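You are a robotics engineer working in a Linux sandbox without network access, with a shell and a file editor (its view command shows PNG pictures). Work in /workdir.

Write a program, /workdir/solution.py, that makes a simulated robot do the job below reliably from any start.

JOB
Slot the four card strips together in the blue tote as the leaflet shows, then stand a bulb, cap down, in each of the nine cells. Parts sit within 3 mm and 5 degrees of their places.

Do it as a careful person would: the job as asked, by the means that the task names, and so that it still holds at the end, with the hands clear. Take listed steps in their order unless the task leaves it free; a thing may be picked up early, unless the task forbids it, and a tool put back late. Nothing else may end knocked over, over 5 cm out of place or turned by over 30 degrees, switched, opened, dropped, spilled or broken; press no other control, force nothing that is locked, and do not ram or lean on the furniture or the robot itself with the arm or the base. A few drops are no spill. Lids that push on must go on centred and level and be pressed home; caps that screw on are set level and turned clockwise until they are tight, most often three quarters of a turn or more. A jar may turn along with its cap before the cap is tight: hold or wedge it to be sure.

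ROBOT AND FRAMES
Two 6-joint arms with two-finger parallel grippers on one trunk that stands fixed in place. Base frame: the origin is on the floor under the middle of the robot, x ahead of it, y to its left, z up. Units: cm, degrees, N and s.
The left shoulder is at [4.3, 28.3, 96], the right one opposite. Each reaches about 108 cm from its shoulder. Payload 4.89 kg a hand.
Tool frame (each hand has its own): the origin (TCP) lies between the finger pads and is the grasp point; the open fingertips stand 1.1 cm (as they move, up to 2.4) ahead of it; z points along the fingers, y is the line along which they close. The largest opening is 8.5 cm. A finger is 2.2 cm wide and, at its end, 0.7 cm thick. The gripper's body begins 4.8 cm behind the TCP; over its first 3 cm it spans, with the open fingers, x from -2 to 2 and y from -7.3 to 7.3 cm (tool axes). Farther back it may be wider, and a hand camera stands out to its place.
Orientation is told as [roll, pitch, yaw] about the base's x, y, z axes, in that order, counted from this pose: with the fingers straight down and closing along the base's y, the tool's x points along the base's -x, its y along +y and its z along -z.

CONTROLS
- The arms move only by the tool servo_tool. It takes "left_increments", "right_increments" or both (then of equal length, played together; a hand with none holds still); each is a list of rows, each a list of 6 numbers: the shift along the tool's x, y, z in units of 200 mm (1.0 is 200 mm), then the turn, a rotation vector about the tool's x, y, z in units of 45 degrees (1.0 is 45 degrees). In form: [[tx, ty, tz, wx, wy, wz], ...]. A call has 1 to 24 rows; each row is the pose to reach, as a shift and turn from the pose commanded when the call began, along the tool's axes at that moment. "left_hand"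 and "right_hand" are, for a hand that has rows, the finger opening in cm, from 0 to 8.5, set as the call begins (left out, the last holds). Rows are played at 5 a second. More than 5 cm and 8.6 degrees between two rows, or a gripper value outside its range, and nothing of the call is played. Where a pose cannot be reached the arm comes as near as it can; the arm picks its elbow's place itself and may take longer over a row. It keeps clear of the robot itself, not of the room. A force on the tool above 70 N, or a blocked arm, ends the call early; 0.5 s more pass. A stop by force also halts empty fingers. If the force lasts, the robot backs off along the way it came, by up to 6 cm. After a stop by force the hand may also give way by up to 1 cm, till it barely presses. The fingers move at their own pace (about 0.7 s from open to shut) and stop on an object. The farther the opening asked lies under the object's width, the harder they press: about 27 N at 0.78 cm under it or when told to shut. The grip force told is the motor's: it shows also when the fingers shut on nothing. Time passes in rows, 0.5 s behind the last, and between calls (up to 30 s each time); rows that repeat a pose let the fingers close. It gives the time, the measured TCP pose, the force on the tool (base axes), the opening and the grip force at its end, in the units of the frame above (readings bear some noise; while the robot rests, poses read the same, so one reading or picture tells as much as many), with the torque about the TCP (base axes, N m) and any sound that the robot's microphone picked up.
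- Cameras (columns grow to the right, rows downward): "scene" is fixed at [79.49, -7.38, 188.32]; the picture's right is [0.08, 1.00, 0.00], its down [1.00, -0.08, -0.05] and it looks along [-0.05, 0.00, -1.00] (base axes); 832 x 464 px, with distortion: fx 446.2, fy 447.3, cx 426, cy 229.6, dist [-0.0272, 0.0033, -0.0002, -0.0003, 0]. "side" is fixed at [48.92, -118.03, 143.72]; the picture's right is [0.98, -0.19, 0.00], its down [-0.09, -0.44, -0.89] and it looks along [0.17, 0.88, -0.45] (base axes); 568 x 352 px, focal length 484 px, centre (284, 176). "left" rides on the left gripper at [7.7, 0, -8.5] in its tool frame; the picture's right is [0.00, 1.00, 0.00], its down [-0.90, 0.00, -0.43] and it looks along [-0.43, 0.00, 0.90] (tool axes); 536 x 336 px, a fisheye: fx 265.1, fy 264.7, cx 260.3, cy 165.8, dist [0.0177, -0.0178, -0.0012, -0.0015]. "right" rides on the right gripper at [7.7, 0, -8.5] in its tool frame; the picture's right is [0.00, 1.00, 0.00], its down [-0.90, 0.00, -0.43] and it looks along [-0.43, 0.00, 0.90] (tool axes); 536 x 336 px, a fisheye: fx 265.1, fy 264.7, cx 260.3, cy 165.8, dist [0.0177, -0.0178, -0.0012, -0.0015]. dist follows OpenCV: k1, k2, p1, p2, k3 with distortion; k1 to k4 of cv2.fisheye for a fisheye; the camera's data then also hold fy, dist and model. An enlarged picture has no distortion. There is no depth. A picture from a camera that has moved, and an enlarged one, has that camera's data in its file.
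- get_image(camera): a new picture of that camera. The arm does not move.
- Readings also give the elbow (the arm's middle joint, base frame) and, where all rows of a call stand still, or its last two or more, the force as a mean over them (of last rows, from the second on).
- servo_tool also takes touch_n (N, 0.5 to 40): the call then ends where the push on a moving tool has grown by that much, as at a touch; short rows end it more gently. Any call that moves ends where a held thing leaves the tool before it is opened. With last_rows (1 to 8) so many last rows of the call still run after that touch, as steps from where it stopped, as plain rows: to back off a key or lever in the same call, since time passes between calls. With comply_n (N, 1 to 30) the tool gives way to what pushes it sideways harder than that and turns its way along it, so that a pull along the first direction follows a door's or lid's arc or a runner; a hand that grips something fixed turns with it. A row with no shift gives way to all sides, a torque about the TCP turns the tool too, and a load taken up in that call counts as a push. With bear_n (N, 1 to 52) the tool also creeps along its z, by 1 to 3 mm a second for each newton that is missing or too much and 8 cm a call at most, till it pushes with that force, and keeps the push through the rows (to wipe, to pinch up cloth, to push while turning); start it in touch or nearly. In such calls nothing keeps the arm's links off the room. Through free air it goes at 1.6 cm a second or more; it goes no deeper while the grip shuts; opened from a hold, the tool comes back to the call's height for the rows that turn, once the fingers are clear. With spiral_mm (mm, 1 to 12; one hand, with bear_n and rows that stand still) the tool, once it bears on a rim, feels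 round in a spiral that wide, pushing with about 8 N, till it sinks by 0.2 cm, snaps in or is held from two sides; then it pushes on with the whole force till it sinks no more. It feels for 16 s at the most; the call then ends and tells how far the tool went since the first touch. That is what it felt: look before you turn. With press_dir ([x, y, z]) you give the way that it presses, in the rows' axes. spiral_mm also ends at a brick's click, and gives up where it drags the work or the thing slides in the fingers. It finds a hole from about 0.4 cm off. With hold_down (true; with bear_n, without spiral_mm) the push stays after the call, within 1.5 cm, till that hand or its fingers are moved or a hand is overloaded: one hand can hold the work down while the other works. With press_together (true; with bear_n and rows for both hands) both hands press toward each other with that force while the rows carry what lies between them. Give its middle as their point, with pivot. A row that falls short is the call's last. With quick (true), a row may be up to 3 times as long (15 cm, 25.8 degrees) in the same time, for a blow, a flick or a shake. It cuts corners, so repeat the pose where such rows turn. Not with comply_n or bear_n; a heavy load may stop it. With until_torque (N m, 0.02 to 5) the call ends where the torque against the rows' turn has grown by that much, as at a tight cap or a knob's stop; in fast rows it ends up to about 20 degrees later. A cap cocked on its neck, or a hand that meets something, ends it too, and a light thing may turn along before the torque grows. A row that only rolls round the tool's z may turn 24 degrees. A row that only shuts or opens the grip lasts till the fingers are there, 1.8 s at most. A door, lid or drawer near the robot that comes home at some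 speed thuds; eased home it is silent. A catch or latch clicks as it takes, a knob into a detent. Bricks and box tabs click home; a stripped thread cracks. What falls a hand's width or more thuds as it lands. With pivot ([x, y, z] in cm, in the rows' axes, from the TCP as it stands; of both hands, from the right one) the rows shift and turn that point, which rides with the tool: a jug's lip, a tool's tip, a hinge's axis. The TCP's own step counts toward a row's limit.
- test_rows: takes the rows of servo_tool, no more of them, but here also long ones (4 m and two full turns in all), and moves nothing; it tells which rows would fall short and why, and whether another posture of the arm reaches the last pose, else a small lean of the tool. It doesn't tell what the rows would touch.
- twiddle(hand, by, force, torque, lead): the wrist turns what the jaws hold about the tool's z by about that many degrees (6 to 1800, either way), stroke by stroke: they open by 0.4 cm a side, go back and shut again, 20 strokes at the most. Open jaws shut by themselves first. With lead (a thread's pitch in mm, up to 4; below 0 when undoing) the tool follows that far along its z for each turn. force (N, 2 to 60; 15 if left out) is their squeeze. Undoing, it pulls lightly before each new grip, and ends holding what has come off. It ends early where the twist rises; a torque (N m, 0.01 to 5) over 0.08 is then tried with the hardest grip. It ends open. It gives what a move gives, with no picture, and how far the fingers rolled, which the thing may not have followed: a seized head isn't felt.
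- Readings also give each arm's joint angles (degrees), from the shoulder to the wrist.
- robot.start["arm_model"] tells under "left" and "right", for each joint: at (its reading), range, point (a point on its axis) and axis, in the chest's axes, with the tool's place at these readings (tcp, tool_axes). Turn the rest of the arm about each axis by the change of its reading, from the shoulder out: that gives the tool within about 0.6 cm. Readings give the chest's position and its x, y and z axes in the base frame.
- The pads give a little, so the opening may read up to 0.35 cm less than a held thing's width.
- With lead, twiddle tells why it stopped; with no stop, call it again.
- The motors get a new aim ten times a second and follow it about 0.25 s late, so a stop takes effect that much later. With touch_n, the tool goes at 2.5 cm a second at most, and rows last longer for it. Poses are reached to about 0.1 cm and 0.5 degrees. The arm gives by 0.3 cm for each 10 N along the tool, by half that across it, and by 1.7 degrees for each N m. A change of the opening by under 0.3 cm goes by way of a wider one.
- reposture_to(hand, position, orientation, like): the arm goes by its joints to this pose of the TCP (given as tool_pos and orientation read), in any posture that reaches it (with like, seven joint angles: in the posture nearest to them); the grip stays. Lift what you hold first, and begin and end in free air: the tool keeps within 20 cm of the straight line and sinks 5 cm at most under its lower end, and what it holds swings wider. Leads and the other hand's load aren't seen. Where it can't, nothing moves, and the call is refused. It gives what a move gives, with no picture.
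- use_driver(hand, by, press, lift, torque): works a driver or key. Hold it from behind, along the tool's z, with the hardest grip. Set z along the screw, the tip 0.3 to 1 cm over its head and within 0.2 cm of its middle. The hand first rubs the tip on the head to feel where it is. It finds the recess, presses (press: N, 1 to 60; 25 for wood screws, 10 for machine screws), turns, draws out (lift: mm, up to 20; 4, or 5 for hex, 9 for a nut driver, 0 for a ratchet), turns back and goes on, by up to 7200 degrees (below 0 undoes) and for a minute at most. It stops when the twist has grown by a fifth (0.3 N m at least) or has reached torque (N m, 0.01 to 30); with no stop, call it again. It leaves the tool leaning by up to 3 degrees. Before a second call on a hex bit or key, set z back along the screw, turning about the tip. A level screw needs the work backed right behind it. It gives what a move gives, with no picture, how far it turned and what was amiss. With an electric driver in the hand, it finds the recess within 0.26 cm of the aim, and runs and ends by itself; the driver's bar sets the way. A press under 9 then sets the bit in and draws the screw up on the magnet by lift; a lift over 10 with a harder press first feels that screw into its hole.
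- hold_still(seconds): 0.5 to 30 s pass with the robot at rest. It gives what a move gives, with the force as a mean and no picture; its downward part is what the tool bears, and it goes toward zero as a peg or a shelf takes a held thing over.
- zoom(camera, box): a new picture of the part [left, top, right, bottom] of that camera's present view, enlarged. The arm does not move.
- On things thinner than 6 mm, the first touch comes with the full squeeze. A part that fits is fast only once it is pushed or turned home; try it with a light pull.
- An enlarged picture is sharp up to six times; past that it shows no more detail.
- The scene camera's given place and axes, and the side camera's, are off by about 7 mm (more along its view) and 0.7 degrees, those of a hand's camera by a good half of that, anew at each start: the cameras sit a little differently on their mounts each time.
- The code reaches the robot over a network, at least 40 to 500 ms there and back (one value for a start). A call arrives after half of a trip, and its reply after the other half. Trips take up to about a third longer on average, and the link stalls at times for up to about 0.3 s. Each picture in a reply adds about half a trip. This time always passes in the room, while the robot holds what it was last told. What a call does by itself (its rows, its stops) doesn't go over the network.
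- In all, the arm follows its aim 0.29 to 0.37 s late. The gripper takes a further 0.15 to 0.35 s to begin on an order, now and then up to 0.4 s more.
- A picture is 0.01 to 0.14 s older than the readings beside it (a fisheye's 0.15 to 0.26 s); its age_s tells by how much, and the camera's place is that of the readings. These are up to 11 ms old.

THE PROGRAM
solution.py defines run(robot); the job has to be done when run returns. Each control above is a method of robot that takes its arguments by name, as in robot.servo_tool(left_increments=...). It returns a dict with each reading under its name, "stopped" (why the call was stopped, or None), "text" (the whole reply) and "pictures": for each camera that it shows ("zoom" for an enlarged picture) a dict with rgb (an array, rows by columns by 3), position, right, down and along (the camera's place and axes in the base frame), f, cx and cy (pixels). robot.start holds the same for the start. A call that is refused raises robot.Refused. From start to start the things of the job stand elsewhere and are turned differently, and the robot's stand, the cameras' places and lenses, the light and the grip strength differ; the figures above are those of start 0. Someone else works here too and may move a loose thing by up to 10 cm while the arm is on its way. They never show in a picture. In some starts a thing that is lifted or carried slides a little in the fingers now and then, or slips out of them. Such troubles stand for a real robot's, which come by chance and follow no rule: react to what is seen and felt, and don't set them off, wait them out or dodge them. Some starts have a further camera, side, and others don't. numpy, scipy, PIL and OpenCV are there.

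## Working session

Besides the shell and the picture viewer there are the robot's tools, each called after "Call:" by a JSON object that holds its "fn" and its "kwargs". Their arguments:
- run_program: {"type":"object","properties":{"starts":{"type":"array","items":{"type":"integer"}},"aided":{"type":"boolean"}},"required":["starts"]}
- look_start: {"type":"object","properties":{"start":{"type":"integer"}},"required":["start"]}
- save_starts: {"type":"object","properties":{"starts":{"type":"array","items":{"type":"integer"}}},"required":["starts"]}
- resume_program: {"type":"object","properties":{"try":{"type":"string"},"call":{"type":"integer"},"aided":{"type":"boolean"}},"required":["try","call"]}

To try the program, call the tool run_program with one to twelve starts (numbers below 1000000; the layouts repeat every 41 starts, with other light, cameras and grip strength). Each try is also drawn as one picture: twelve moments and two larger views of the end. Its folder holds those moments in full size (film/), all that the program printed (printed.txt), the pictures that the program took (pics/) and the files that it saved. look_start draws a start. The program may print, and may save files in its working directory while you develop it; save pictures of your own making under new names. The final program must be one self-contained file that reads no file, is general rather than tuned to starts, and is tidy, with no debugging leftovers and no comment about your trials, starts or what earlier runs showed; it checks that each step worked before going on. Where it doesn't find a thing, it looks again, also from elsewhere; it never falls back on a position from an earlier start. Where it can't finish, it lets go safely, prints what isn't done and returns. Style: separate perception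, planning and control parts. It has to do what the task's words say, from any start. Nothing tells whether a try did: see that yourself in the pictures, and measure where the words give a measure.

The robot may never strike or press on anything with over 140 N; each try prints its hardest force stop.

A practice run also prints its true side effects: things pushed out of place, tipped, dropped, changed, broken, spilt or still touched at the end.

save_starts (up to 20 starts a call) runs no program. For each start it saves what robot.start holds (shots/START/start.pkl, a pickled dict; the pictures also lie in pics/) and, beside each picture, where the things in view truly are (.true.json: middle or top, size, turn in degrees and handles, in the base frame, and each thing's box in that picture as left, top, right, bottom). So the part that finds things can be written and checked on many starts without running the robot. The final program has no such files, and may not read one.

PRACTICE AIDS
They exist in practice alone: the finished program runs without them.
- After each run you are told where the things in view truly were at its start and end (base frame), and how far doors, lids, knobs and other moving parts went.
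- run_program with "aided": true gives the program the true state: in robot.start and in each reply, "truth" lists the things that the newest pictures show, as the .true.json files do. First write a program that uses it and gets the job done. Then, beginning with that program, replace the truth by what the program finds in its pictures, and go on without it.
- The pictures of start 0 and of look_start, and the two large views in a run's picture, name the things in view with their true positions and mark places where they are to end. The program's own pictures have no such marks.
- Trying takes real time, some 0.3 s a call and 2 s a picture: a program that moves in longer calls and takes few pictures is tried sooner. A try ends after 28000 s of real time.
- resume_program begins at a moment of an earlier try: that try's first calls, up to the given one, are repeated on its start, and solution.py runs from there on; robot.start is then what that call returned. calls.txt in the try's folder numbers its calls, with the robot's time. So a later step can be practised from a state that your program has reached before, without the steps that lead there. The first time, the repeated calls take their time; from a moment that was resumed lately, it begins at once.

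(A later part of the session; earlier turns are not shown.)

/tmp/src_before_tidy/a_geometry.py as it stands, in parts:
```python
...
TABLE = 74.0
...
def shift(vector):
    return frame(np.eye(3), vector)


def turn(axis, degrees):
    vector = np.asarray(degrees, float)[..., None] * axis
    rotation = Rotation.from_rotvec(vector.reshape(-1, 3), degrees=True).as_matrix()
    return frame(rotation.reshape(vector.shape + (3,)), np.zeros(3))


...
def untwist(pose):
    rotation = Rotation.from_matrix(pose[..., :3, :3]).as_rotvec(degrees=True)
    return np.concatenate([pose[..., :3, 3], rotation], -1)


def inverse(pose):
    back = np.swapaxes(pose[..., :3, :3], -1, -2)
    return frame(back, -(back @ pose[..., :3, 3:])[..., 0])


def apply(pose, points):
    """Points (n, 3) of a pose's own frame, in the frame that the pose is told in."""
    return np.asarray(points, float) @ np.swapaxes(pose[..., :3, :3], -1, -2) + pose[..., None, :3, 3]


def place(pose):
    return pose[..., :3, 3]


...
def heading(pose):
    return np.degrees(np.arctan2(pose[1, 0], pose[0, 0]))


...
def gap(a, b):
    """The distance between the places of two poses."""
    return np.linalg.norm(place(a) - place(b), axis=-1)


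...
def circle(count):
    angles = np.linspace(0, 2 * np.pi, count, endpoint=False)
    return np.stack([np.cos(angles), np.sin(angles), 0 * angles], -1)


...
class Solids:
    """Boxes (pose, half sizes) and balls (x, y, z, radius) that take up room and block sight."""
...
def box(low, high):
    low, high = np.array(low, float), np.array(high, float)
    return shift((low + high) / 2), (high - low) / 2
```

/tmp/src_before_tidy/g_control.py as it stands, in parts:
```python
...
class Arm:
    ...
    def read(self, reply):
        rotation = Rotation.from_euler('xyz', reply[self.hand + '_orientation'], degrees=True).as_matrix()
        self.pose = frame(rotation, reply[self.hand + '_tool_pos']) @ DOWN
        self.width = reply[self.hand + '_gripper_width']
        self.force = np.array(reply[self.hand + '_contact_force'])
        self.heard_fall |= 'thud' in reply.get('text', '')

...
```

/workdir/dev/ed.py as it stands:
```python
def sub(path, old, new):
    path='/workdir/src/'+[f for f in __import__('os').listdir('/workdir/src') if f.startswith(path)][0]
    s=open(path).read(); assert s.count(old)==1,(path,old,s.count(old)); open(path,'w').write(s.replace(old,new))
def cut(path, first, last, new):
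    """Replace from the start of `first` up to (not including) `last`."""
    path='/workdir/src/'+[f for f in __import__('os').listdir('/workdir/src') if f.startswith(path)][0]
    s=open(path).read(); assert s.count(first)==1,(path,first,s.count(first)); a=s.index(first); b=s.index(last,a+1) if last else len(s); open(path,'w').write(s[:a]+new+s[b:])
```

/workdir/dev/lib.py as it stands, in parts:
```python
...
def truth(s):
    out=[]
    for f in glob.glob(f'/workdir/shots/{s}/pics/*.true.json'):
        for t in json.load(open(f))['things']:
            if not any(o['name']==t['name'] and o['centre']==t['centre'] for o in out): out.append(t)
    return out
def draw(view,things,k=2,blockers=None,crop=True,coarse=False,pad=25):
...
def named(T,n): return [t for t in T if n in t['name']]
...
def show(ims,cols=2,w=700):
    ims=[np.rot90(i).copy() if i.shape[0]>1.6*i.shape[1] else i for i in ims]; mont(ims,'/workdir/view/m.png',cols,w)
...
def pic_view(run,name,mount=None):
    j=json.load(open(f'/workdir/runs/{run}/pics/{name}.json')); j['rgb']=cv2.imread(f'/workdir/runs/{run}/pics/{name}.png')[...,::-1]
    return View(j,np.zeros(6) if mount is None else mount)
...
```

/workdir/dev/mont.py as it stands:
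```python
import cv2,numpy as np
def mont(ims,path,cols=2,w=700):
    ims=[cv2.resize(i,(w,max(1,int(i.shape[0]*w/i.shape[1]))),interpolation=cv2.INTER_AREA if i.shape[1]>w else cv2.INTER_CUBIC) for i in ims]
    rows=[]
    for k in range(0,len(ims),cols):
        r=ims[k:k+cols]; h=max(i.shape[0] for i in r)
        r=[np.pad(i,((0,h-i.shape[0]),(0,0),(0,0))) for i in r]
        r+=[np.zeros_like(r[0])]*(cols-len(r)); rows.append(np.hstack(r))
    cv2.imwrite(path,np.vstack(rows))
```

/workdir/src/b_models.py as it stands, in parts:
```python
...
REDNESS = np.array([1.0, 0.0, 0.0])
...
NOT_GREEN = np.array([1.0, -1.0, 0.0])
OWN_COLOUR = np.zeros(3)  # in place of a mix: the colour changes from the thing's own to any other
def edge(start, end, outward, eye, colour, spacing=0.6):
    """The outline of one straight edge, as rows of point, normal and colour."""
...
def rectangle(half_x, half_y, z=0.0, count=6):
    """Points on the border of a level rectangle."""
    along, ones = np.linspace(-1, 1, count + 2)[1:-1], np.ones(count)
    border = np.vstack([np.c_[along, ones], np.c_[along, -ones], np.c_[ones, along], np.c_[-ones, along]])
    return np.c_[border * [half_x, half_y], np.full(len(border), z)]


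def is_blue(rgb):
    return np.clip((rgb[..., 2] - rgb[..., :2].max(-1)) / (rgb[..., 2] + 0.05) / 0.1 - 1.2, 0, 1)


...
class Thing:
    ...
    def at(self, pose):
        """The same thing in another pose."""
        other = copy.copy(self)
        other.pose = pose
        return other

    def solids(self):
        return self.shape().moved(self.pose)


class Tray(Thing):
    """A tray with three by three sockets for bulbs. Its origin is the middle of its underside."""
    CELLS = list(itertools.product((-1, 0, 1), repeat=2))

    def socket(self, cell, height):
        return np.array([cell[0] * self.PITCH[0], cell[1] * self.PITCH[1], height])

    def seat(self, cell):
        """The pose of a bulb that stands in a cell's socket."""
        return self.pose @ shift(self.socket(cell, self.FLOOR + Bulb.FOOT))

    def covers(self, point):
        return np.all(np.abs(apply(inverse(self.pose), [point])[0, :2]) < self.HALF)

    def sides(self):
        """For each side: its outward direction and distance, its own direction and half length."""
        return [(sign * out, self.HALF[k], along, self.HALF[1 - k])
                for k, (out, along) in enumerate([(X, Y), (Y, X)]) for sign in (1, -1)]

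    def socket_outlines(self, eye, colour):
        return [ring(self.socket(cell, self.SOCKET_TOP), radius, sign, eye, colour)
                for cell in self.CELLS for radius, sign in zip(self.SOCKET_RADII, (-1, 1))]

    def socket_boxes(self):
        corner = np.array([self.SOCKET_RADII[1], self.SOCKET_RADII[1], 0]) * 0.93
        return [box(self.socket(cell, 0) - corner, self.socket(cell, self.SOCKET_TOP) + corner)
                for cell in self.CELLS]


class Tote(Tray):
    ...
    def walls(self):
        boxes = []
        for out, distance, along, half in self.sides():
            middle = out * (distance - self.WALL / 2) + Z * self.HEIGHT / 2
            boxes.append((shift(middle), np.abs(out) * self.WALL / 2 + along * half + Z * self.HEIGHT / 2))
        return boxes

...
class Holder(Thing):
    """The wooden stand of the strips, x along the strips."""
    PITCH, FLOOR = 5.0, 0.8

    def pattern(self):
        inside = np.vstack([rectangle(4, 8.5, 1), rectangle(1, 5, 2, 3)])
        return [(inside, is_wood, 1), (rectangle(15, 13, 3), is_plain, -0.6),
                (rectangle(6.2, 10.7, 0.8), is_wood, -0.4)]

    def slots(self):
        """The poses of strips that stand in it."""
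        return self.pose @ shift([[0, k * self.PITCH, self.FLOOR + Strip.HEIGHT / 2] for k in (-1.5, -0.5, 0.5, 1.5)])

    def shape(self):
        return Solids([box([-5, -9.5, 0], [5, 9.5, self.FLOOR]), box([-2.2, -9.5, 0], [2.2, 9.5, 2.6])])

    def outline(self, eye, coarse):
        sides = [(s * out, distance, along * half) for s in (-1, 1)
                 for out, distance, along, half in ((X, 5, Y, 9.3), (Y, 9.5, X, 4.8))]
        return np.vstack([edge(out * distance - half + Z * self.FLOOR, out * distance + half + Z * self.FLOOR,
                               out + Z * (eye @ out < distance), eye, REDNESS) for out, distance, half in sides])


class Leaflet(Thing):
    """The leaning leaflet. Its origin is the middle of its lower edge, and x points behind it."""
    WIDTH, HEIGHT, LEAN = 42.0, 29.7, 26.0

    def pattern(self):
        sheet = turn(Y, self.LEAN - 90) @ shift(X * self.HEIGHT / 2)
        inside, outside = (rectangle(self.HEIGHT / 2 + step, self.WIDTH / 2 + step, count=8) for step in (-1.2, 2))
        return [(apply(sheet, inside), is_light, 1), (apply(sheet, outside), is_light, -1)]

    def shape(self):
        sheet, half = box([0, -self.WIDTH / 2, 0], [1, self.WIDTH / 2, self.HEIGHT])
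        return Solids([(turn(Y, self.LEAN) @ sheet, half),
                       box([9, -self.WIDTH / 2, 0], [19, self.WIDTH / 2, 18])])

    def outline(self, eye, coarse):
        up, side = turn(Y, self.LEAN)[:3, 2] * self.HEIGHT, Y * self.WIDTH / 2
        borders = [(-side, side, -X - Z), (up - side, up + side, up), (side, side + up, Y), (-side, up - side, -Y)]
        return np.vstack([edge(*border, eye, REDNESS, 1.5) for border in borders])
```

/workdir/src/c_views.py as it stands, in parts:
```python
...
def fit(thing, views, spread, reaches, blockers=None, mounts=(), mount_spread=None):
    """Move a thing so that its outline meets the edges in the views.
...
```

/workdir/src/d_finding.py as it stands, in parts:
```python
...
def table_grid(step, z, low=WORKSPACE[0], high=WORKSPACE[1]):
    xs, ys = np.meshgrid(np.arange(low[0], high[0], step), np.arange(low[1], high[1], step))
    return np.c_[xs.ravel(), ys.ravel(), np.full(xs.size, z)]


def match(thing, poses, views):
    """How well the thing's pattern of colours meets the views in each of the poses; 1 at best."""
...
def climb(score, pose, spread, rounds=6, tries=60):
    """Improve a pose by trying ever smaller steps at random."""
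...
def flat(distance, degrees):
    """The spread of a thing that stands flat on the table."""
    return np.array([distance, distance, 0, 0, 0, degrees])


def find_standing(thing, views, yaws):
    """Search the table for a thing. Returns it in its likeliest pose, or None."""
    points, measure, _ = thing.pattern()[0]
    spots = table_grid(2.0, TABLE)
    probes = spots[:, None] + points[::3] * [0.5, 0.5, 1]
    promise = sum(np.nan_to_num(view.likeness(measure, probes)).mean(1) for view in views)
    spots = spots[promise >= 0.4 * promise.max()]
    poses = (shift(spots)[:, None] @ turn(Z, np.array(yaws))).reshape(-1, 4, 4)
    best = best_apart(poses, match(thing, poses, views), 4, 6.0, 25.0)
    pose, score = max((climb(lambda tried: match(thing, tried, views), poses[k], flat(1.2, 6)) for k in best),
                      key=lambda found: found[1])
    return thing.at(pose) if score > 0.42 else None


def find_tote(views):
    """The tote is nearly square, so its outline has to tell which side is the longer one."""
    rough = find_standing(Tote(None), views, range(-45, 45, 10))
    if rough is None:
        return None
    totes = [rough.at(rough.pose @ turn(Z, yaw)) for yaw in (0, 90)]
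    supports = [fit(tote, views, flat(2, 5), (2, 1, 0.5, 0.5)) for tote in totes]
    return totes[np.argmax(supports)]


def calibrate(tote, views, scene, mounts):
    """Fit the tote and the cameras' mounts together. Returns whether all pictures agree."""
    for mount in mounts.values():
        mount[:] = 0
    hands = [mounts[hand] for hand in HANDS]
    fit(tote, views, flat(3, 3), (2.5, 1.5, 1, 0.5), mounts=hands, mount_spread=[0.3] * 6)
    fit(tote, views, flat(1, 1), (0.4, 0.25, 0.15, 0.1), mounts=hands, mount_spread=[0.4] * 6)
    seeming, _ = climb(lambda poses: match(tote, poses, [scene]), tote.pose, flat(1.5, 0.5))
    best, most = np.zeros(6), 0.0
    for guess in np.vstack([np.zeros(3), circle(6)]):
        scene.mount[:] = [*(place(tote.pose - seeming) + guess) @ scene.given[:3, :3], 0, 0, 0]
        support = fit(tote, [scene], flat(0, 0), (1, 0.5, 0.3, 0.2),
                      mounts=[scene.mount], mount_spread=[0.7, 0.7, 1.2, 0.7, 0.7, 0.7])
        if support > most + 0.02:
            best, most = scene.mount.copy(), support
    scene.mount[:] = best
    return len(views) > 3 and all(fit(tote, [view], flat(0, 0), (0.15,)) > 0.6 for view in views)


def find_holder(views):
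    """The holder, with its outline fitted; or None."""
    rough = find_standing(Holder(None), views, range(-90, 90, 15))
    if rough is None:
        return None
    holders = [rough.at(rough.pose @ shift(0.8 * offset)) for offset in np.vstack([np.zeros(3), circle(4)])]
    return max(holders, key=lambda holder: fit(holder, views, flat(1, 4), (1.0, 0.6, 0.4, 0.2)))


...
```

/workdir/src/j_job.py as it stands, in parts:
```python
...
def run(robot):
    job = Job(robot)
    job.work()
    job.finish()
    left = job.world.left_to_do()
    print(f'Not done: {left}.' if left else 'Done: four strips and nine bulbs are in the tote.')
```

View /workdir/view/m.png

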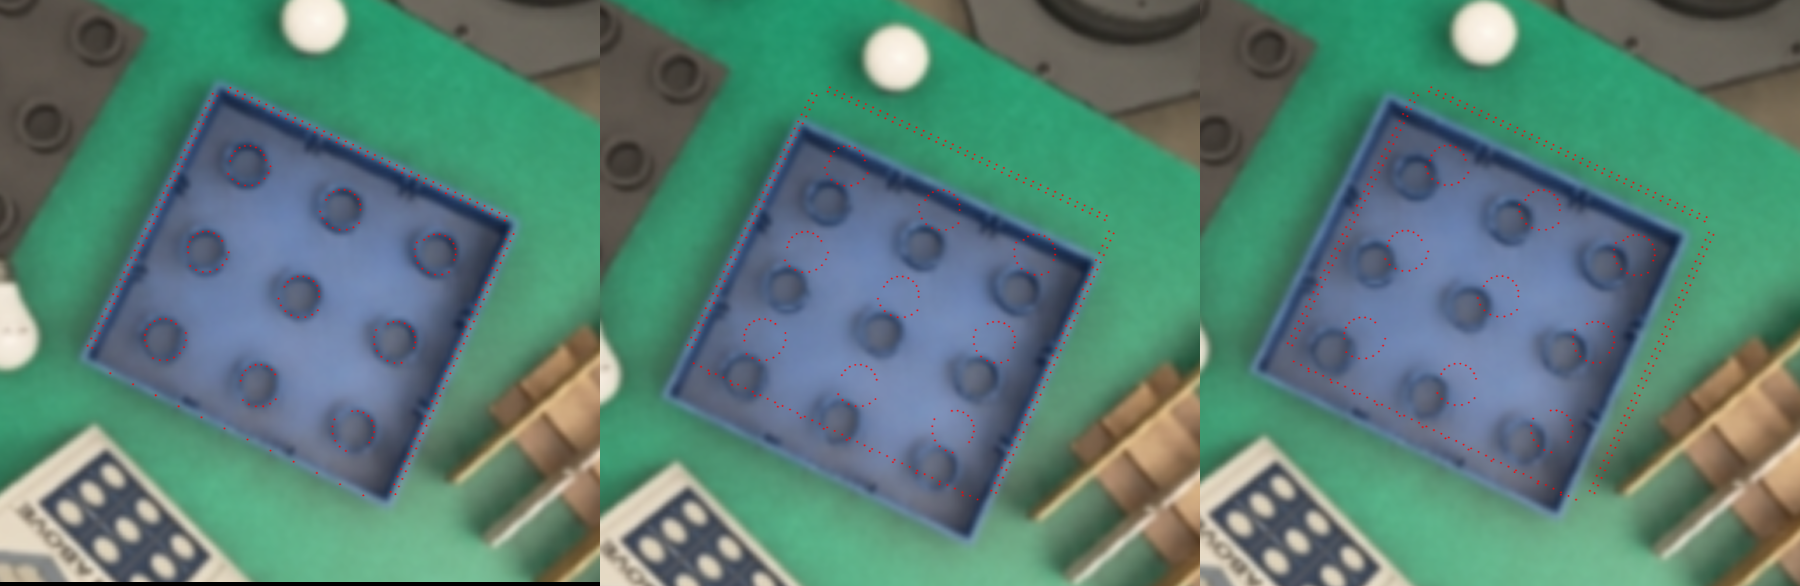

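```bash
cd /workdir; cp -r src dev/src_v1; cat dev/ed.py; cd dev; python3 - <<'E'
from ed import *
cut('b','class Leaflet(Thing):',"        return np.vstack([edge(*border, eye, REDNESS, 1.5) for border in borders])",'''class Leaflet(Thing):
    """The leaflet on its card stand. Its origin is under the middle of its lower edge, and x points behind it."""
    HALF, SHEET = (15.0, 21.0), shift(0.55 * Z) @ turn(Y, -60) @ shift(15 * X)
    YAWS = range(-60, 61, 10)

    def pattern(self):
        inside, outside = (rectangle(self.HALF[0] + step, self.HALF[1] + step, count=8) for step in (-1.2, 2))
        return [(apply(self.SHEET, inside), is_light, 1), (apply(self.SHEET, outside), is_light, -1)]

    def shape(self):
        sheet = self.SHEET @ shift(-0.15 * Z), np.add([*self.HALF, 0.15], 0.25)
        foot = box([0, -self.HALF[1], 0], [18.5, self.HALF[1], 0.3])
        return Solids([sheet, foot, box([4.5, -13, 0], [18.5, 13, 8]), box([11, -13, 0], [16.5, 13, 19])])

    def outline(self, eye, coarse):
        up, side = self.SHEET[:3, :2].T * np.array(self.HALF)[:, None]
        return np.vstack([edge(place(self.SHEET) + out - along, place(self.SHEET) + out + along, out, eye, REDNESS, 1.5)
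                          for out, along in ((up, side), (-up, side), (side, up), (-side, up))])


class Bin(Thing):
    """The grey bin, which has no part in the job."""
    HALF, HEIGHT, TAPER = (8.4, 12.6), 9.0, 0.5
    YAWS = range(-90, 90, 15)

    def pattern(self):
        inside = np.vstack([rectangle(7.4, 11.6, self.HEIGHT), rectangle(4, 7, 5, 2)])
        return [(inside, is_plain, 1), (rectangle(11.5, 15.7, 4), is_plain, -0.7)]

    def shape(self):
        return Solids([box([-self.HALF[0], -self.HALF[1], 0], [*self.HALF, self.HEIGHT])])

    def outline(self, eye, coarse):
        rows = []
        for out, distance, along, half in sides(self.HALF):
            ends = np.outer([-1, 1], along) * (half - 1) + out * distance
            far = eye @ out < distance
            rows.append(edge(*(ends + (Z * self.HEIGHT if far else -out * self.TAPER)), out + (Z if far else -Z),
                             eye, OWN_COLOUR if far else NOT_GREEN, 1.0))
        return np.vstack(rows)''')
sub('b','''    def sides(self):
        """For each side: its outward direction and distance, its own direction and half length."""
        return [(sign * out, self.HALF[k], along, self.HALF[1 - k])
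                for k, (out, along) in enumerate([(X, Y), (Y, X)]) for sign in (1, -1)]

''','')
sub('b','''def is_blue(rgb):''','''def sides(halves):
    """For each side of a level rectangle: its outward direction and distance, its own direction and half length."""
    return [(sign * out, halves[k], along, halves[1 - k])
            for k, (out, along) in enumerate([(X, Y), (Y, X)]) for sign in (1, -1)]


def is_blue(rgb):''')
import re
p='/workdir/src/b_models.py'; s=open(p).read(); s=s.replace('in self.sides():','in sides(self.HALF):'); open(p,'w').write(s)
sub('b','''        sides = [(s * out, distance, along * half) for s in (-1, 1)
                 for out, distance, along, half in ((X, 5, Y, 9.3), (Y, 9.5, X, 4.8))]
        return np.vstack([edge(out * distance - half + Z * self.FLOOR, out * distance + half + Z * self.FLOOR,
                               out + Z * (eye @ out < distance), eye, REDNESS) for out, distance, half in sides])''','''        return np.vstack([edge(*(np.outer([-1, 1], along) * (half - 0.2) + out * distance + Z * self.FLOOR),
                               out + Z * (eye @ out < distance), eye, REDNESS)
                          for out, distance, along, half in sides((5, 9.5))])''')
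sub('b','''    CELLS = list(itertools.product((-1, 0, 1), repeat=2))
''','''    CELLS = list(itertools.product((-1, 0, 1), repeat=2))
    YAWS = range(-45, 45, 10)
''')
sub('b','''    PITCH, FLOOR = 5.0, 0.8
''','''    PITCH, FLOOR = 5.0, 0.8
    YAWS = range(-90, 90, 15)
''')
sub('d','''def find_standing(thing, views, yaws):
    """Search the table for a thing. Returns it in its likeliest pose, or None."""
    points, measure, _ = thing.pattern()[0]
    spots = table_grid(2.0, TABLE)
''','''def find_standing(kind, views, taken=Solids()):
    """Search the table, where it is not taken, for a thing of this kind. Returns it in its likeliest pose, or None."""
    thing, spots = kind(None), table_grid(2.0, TABLE)
    points, measure, _ = thing.pattern()[0]
    spots = spots[taken.distance(spots + 4 * Z) > 8]
''')
sub('d','turn(Z, np.array(yaws))','turn(Z, np.array(kind.YAWS))')
sub('d','find_standing(Tote(None), views, range(-45, 45, 10))','find_standing(Tote, views)')
sub('d','find_standing(Holder(None), views, range(-90, 90, 15))','find_standing(Holder, views)')
sub('d','''    seeming, _ = climb(lambda poses: match(tote, poses, [scene]), tote.pose, flat(1.5, 0.5))
''','''    seeming = tote.at(climb(lambda poses: match(tote, poses, [scene]), tote.pose, flat(1.5, 0.5))[0])
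    fit(seeming, [scene], flat(3, 1), (3, 2, 1, 0.5))
''')
sub('d','place(tote.pose - seeming)','place(tote.pose - seeming.pose)')
E
cat > t_by.py <<'E'
"""Scene calibration, leaflet and bin on the first survey of tries."""
from lib import *
from multiprocessing import Pool
def first(run):
    names=sorted(os.path.basename(f)[:-4] for f in glob.glob(f'/workdir/runs/{run}/pics/*.png') if not os.path.basename(f).startswith('000'))
    M={c:np.zeros(6) for c in ('left','right','scene')}
    P=lambda n: pic_view(run,n,M[n[4:]])
    scene=P(names[0]); tote=find_tote([scene]); calibrate(tote,[P(n) for n in names[1:7]],scene,M)
    return scene,tote,[P(n) for n in names[7:13]]
def one(run):
    s=int(run.split('start')[1]); scene,tote,V=first(run); t=named(truth(s%41),'carrier')[0]
    c=find_standing(Carrier,[scene]); sc=fit(c,[scene],flat(1,5),(1.5,1,.5,.3))
    l=find_standing(Leaflet,[scene]); p=l.pose; sl=fit(l,[scene],flat(2,4),(3,2,1,.5,.3)); l2=l.at(l.pose); sl2=fit(l2,V+[scene],flat(2,4),(3,2,1,.5,.3))
    taken=tote.solids()+c.solids()+l2.solids()
    b=find_standing(Bin,[scene],taken); sb=b and fit(b,[scene],flat(2,6),(3,2,1,.5,.3))
    b2=find_standing(Bin,[scene]+V[-2:],taken); sb2=b2 and fit(b2,[scene]+V[-2:],flat(2,6),(3,2,1,.5,.3))
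    f=lambda t,s: 'None' if t is None else f'{place(t.pose)[:2].round(1)} {heading(t.pose):.0f} {s:.2f}'
    print(s,'car',(place(c.pose)-t['centre'])[:2].round(1),'%.2f'%sc,'| leaf %.2f %.2f'%(sl,sl2),'moved %.1f then'%gap(p,l.pose),untwist(inverse(l.pose)@l2.pose)[[0,1,5]].round(1),'| bin',f(b,sb),'|',f(b2,sb2),flush=True)
    return draw(scene,[l2]+[x for x in (b2,) if x],1,crop=False)
if __name__=='__main__':
    runs=[os.path.basename(r) for p in sys.argv[1:] for r in sorted(glob.glob(f'/workdir/runs/{p}*'),key=lambda r:int(r.split('start')[-1]))]
    with Pool(2) as p: ims=p.map(one,runs,1)
    mont(ims,'/workdir/view/m.png',6,330)
E
OMP_NUM_THREADS=1 python3 t_by.py 021 022 023
```

```text
def sub(path, old, new):
    path='/workdir/src/'+[f for f in __import__('os').listdir('/workdir/src') if f.startswith(path)][0]
    s=open(path).read(); assert s.count(old)==1,(path,old,s.count(old)); open(path,'w').write(s.replace(old,new))
def cut(path, first, last, new):
    """Replace from the start of `first` up to (not including) `last`."""
    path='/workdir/src/'+[f for f in __import__('os').listdir('/workdir/src') if f.startswith(path)][0]
    s=open(path).read(); assert s.count(first)==1,(path,first,s.count(first)); a=s.index(first); b=s.index(last,a+1) if last else len(s); open(path,'w').write(s[:a]+new+s[b:])Traceback (most recent call last):
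  File "/workdir/dev/t_by.py", line 2, in <module>
    from lib import *
  File "/workdir/dev/lib.py", line 3, in <module>
    for _f in sorted(glob.glob('/workdir/src/*.py')): exec(compile(open(_f).read(),_f,'exec'))
                                                           ~~~~~~~^^^^^^^^^^^^^^^^^^^^^^^^^^^
  File "/workdir/src/b_models.py", line 389
    return np.vstack(rows)        return np.vstack([edge(*border, eye, REDNESS, 1.5) for border in borders])
                                  ^^^^^^
SyntaxError: invalid syntax
```

```bash
cd /workdir/dev; python3 - <<'E'
from ed import *
sub('b',"        return np.vstack([edge(*border, eye, REDNESS, 1.5) for border in borders])","")
E
OMP_NUM_THREADS=1 python3 t_by.py 021 022 023
```

```text
83 car [0.1 0. ] 0.95 | leaf 0.97 0.83 moved 0.6 then [-0.  -0.1  0.3] | bin [ 94.8 -68.8] -90 0.61 | [127.7 -42.3] -4 0.36
82 car [-0.  -0.2] 0.79 | leaf 1.00 0.84 moved 0.9 then [ 0.1  0.  -0.1] | bin [102.4 -68.6] 7 0.00 | [127.  -41.9] -4 0.55
85 car [0.1 0. ] 0.95 | leaf 1.00 0.80 moved 1.1 then [-0.  0.  0.] | bin [77.7 25.8] -77 0.38 | [ 47.9 -42.4] -90 0.31
84 car [-0. -0.] 0.87 | leaf 0.92 0.86 moved 0.7 then [-0.2  0.1 -0.3] | bin [117.5 -69.9] 24 0.00 | [116.1 -71.3] 15 0.15
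87 car [ 1.2 -0.4] 0.33 | leaf 0.54 0.27 moved 1.4 then [-0. -0. -0.] | bin [70.  23.7] -79 0.41 | [72.4 21.4] -18 0.23
86 car [0.1 0. ] 0.74 | leaf 1.00 0.91 moved 0.9 then [-0.   0.   0.1] | bin [81.7 44. ] -77 0.49 | [101.5 -62.2] 12 0.14
88 car [-0.   0.1] 0.96 | leaf 1.00 0.81 moved 0.9 then [-0.   0.  -0.1] | bin [79.7 61.3] -90 0.00 | [ 47.9 -24.4] -90 0.20
89 car [ 0.1 -0. ] 0.71 | leaf 1.00 0.75 moved 0.5 then [ 0.1  0.1 -0.3] | bin [103.3 -64.2] 2 0.00 | [112.6 -67.9] -0 0.50
90 car [-0.  -0.2] 0.93 | leaf 1.00 0.87 moved 0.6 then [-0.   0.1  0.1] | bin [93.8 66.4] -90 0.00 | [ 72.8 -73.8] 90 0.36
91 car [0.  0.2] 0.80 | leaf 0.89 0.85 moved 0.8 then [-0.1 -0.   0.2] | bin [ 76.5 -66.7] -89 0.00 | [117.2 -47.5] -4 0.59
93 car [-0. -0.] 0.87 | leaf 1.00 0.81 moved 0.7 then [-0. -0.  0.] | bin [118.  72.] 91 0.61 | [127.1 -47.2] -5 0.59
92 car [-0.1 -0. ] 0.93 | leaf 1.00 0.76 moved 0.9 then [ 0.  -0.   0.2] | bin [ 71.8 -72.8] -0 0.33 | [103.6 -68.9] 90 0.50
95 car [-0.1 -0.2] 0.90 | leaf 0.93 0.77 moved 0.5 then [ 0.   0.1 -0.3] | bin [120.9 -42.1] -4 0.62 | [122.  -42.4] -4 0.62
94 car [-0.1 -0.2] 0.75 | leaf 1.00 0.85 moved 0.6 then [-0.   0.  -0.1] | bin [76.8 28.9] 67 0.49 | [127.  -47.2] -4 0.56
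97 car [-0.2 -0.1] 0.86 | leaf 1.00 0.88 moved 0.3 then [-0.1 -0.  -0. ] | bin [117.2 -47.4] -4 0.70 | [117.2 -47.4] -4 0.53
96 car [-0.   0.1] 0.85 | leaf 0.93 0.86 moved 0.5 then [ 0.1 -0.   0.1] | bin [117.1 -36.7] -4 0.51 | [117.2 -36.1] -4 0.48
98 car [-0.1 -0.2] 0.84 | leaf 1.00 0.86 moved 0.6 then [ 0.1 -0.  -0.2] | bin [114.2 -46.9] -4 0.42 | [122.  -47.5] -5 0.63
99 car [-0.1 -0. ] 0.82 | leaf 1.00 0.84 moved 0.8 then [-0.  -0.   0.2] | bin [121.9 -32. ] -4 0.79 | [122.  -32.1] -4 0.52
100 car [-0.2 -0.2] 0.95 | leaf 1.00 0.88 moved 0.3 then [-0.  -0.  -0.1] | bin [81.9 28.6] -95 0.53 | [122.  -47.6] -5 0.64
101 car [-0.1  0.1] 0.95 | leaf 1.00 0.88 moved 1.2 then [0.  0.  0.1] | bin [121.  -35.9] -94 0.57 | [117.1 -32.5] -4 0.68
102 car [-0.  -0.1] 0.90 | leaf 0.99 0.85 moved 0.5 then [ 0.  0. -0.] | bin [51.1 13.9] 0 0.53 | [46.9 12.8] -90 0.19
104 car [ 0.2 -0.2] 0.91 | leaf 0.91 0.87 moved 0.4 then [ 0. -0. -0.] | bin [ 75.8 -64.3] 90 0.66 | [117.8 -68.4] -3 0.38
105 car [-0.  -0.1] 0.78 | leaf 1.00 0.79 moved 0.7 then [-0.  -0.   0.1] | bin [121.4 -41.8] 1 0.46 | [121.4 -41.8] 1 0.41
106 car [ 0.1 -0.2] 0.88 | leaf 1.00 0.82 moved 0.6 then [ 0.   0.  -0.2] | bin [82.4 38.8] -90 0.42 | [100.7 -68.1] 1 0.25
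107 car [-0.2 -0.2] 0.87 | leaf 0.89 0.84 moved 0.4 then [-0.3  0.  -0.4] | bin [116.9 -47.1] -4 0.50 | [117.  -47.1] -4 0.46
108 car [-0.9 -2.8] 0.33 | leaf 0.53 0.59 moved 1.9 then [-0.1 -0.  -0.2] | bin [49.3 34.1] -0 0.56 | [49.2 24.1] -0 0.35
109 car [-0.   0.1] 0.85 | leaf 0.95 0.87 moved 0.7 then [0. 0. 0.] | bin [79.2 25.8] -75 0.36 | [76.4 26.3] -66 0.19
110 car [-0.1  0. ] 0.96 | leaf 1.00 0.83 moved 0.5 then [0.1 0.  0. ] | bin [122.1 -37. ] -4 0.75 | [122.1 -37.4] -4 0.63
111 car [-0.1 -0.2] 0.86 | leaf 0.90 0.81 moved 0.6 then [ 0.  0. -0.] | bin [111.4 -63.5] -5 0.00 | [113.3 -68.1] -0 0.33
112 car [ 0.1 -0. ] 0.92 | leaf 1.00 0.80 moved 0.8 then [-0. -0.  0.] | bin [ 90.1 -57.5] 8 0.00 | [122.4 -32.1] -4 0.58
113 car [ 0.2 -0.2] 0.90 | leaf 1.00 0.92 moved 0.9 then [-0.   0.  -0.1] | bin [80.9 71.5] 90 0.93 | [96.6 30.8] -41 0.23
114 car [0.3 0. ] 0.89 | leaf 1.00 0.74 moved 0.2 then [0.  0.1 0. ] | bin [122.5 -51.7] -4 0.82 | [122.5 -51.9] -4 0.70
115 car [-0.1  0.2] 0.82 | leaf 1.00 0.86 moved 0.8 then [-0.1 -0.1  0.6] | bin [112.1 -68.2] 30 0.00 | [108.1 -72.9] 0 0.28
116 car [-0.2  0. ] 0.96 | leaf 1.00 0.88 moved 1.0 then [0. 0. 0.] | bin [93.6 67.1] 90 0.55 | [ 47.7 -23.9] -90 0.19
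117 car [ 0.1 -0.1] 0.81 | leaf 1.00 0.74 moved 0.8 then [-0.   0.  -0.1] | bin [74.1 34.7] 63 0.49 | [127.3 -41.8] -4 0.52multiprocessing.pool.RemoteTraceback: 
"""
Traceback (most recent call last):
  File "/workdir/dev/t_by.py", line 11, in one
    s=int(run.split('start')[1]); scene,tote,V=first(run); t=named(truth(s%41),'carrier')[0]
                                                             ~~~~~~~~~~~~~~~~~~~~~~~~~~~~^^^
IndexError: list index out of range
"""

The above exception was the direct cause of the following exception:

Traceback (most recent call last):
  File "/workdir/dev/t_by.py", line 22, in <module>
    with Pool(2) as p: ims=p.map(one,runs,1)
                           ~~~~~^^^^^^^^^^^^
IndexError: list index out of range
```

```bash
cd /workdir/dev; python3 - <<'E'
from ed import *
cut('b','\n\nclass Bin(Thing):',None,'\n\n')
sub('d','''def find_standing(kind, views, taken=Solids()):
    """Search the table, where it is not taken, for a thing of this kind. Returns it in its likeliest pose, or None."""''','''def find_standing(kind, views):
    """Search the table for a thing of this kind. Returns it in its likeliest pose, or None."""''')
sub('d','''    spots = spots[taken.distance(spots + 4 * Z) > 8]
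''','')
E
tail -8 ../src/b_models.py | cat -A | cut -c1-80 | tail -4
python3 - <<'E'
from lib import *
ims=[]
for run in ('021_start87','023_start108'):
    names=sorted(os.path.basename(f)[:-4] for f in glob.glob(f'/workdir/runs/{run}/pics/*.png') if not os.path.basename(f).startswith('000')); print(names[:9])
    M={c:np.zeros(6) for c in ('left','right','scene')}
    P=lambda n: pic_view(run,n,M[n[4:]])
    scene=P(names[0]); tote=find_tote([scene]); print(place(tote.pose),heading(tote.pose)); ims.append(draw(scene,[tote],6))
    print(calibrate(tote,[P(n) for n in names[1:7]],scene,M),M['scene'],place(tote.pose),heading(tote.pose))
    ims.append(draw(scene,[tote],6)); scene.mount[:]=0
    seeming=tote.at(climb(lambda poses: match(tote, poses, [scene]), tote.pose, flat(1.5, 0.5))[0]); print(place(seeming.pose))
    print(fit(seeming, [scene], flat(3, 1), (3, 2, 1, 0.5)),place(seeming.pose)); ims.append(draw(scene,[seeming],6))
    for guess in np.vstack([np.zeros(3), circle(6)]):
        scene.mount[:] = [*(place(tote.pose - seeming.pose) + guess) @ scene.given[:3, :3], 0, 0, 0]
        print(fit(tote, [scene], flat(0, 0), (1, 0.5, 0.3, 0.2), mounts=[scene.mount], mount_spread=[0.7, 0.7, 1.2, 0.7, 0.7, 0.7]),scene.mount)
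show(ims,3,600)
E
```

```text
        return np.vstack([edge(place(self.SHEET) + out - along, place(self.SHEET
                          for out, along in ((up, side), (-up, side), (side, up)
$
$
['004_scene', '007_left', '009_left', '012_left', '016_right', '019_right', '021_right', '022_scene', '027_left']
[77.56 -6.41 74.  ] -0.37369781862917445
False [ 0.63  1.72 -4.74  0.04 -0.24 -0.08] [76.66 -4.74 74.  ] -0.1726948332558171
[78.05 -5.45 74.  ]
0.5066666666666667 [77.56 -6.41 74.  ]
0.6174496644295302 [ 0.63  1.72 -4.74  0.04 -0.24 -0.08]
0.6227678571428571 [-0.14  1.53 -4.83 -0.05  0.15 -0.12]
0.625 [ 0.08  2.28 -4.88  0.32  0.03 -0.09]
0.612590799031477 [ 0.76  2.46 -4.    0.43 -0.38 -0.01]
0.6043689320388349 [ 1.31  1.89 -3.91  0.14 -0.66 -0.03]
0.6121951219512195 [ 1.07  1.14 -3.72 -0.24 -0.55 -0.07]
0.6188340807174888 [ 0.41  0.97 -4.7  -0.34 -0.13 -0.1 ]
['004_scene', '007_left', '009_left', '013_left', '018_right', '021_right', '023_right', '024_scene', '028_left']
[85.87 14.21 74.  ] 7.493272998344213
False [-0.25  0.25 -5.58  0.26  0.24  0.49] [86.74 14.05 74.  ] 6.871584530230308
[85.79 15.32 74.  ]
0.5 [85.87 14.21 74.  ]
0.4742729306487696 [-0.05 -0.64 -2.21 -0.04  0.06  0.56]
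0.4401805869074492 [-0.39 -1.4  -1.7  -0.41  0.22  0.54]
0.45861297539149887 [-0.88 -0.87 -1.95 -0.14  0.48  0.53]
0.5200892857142857 [-0.25  0.24 -5.6   0.25  0.24  0.48]
0.5245535714285714 [ 0.52  0.38 -5.46  0.32 -0.14  0.55]
0.5235955056179775 [ 1.01 -0.16 -5.45  0.04 -0.39  0.57]
0.46396396396396394 [ 0.38 -1.22 -1.92 -0.34 -0.18  0.58]
```

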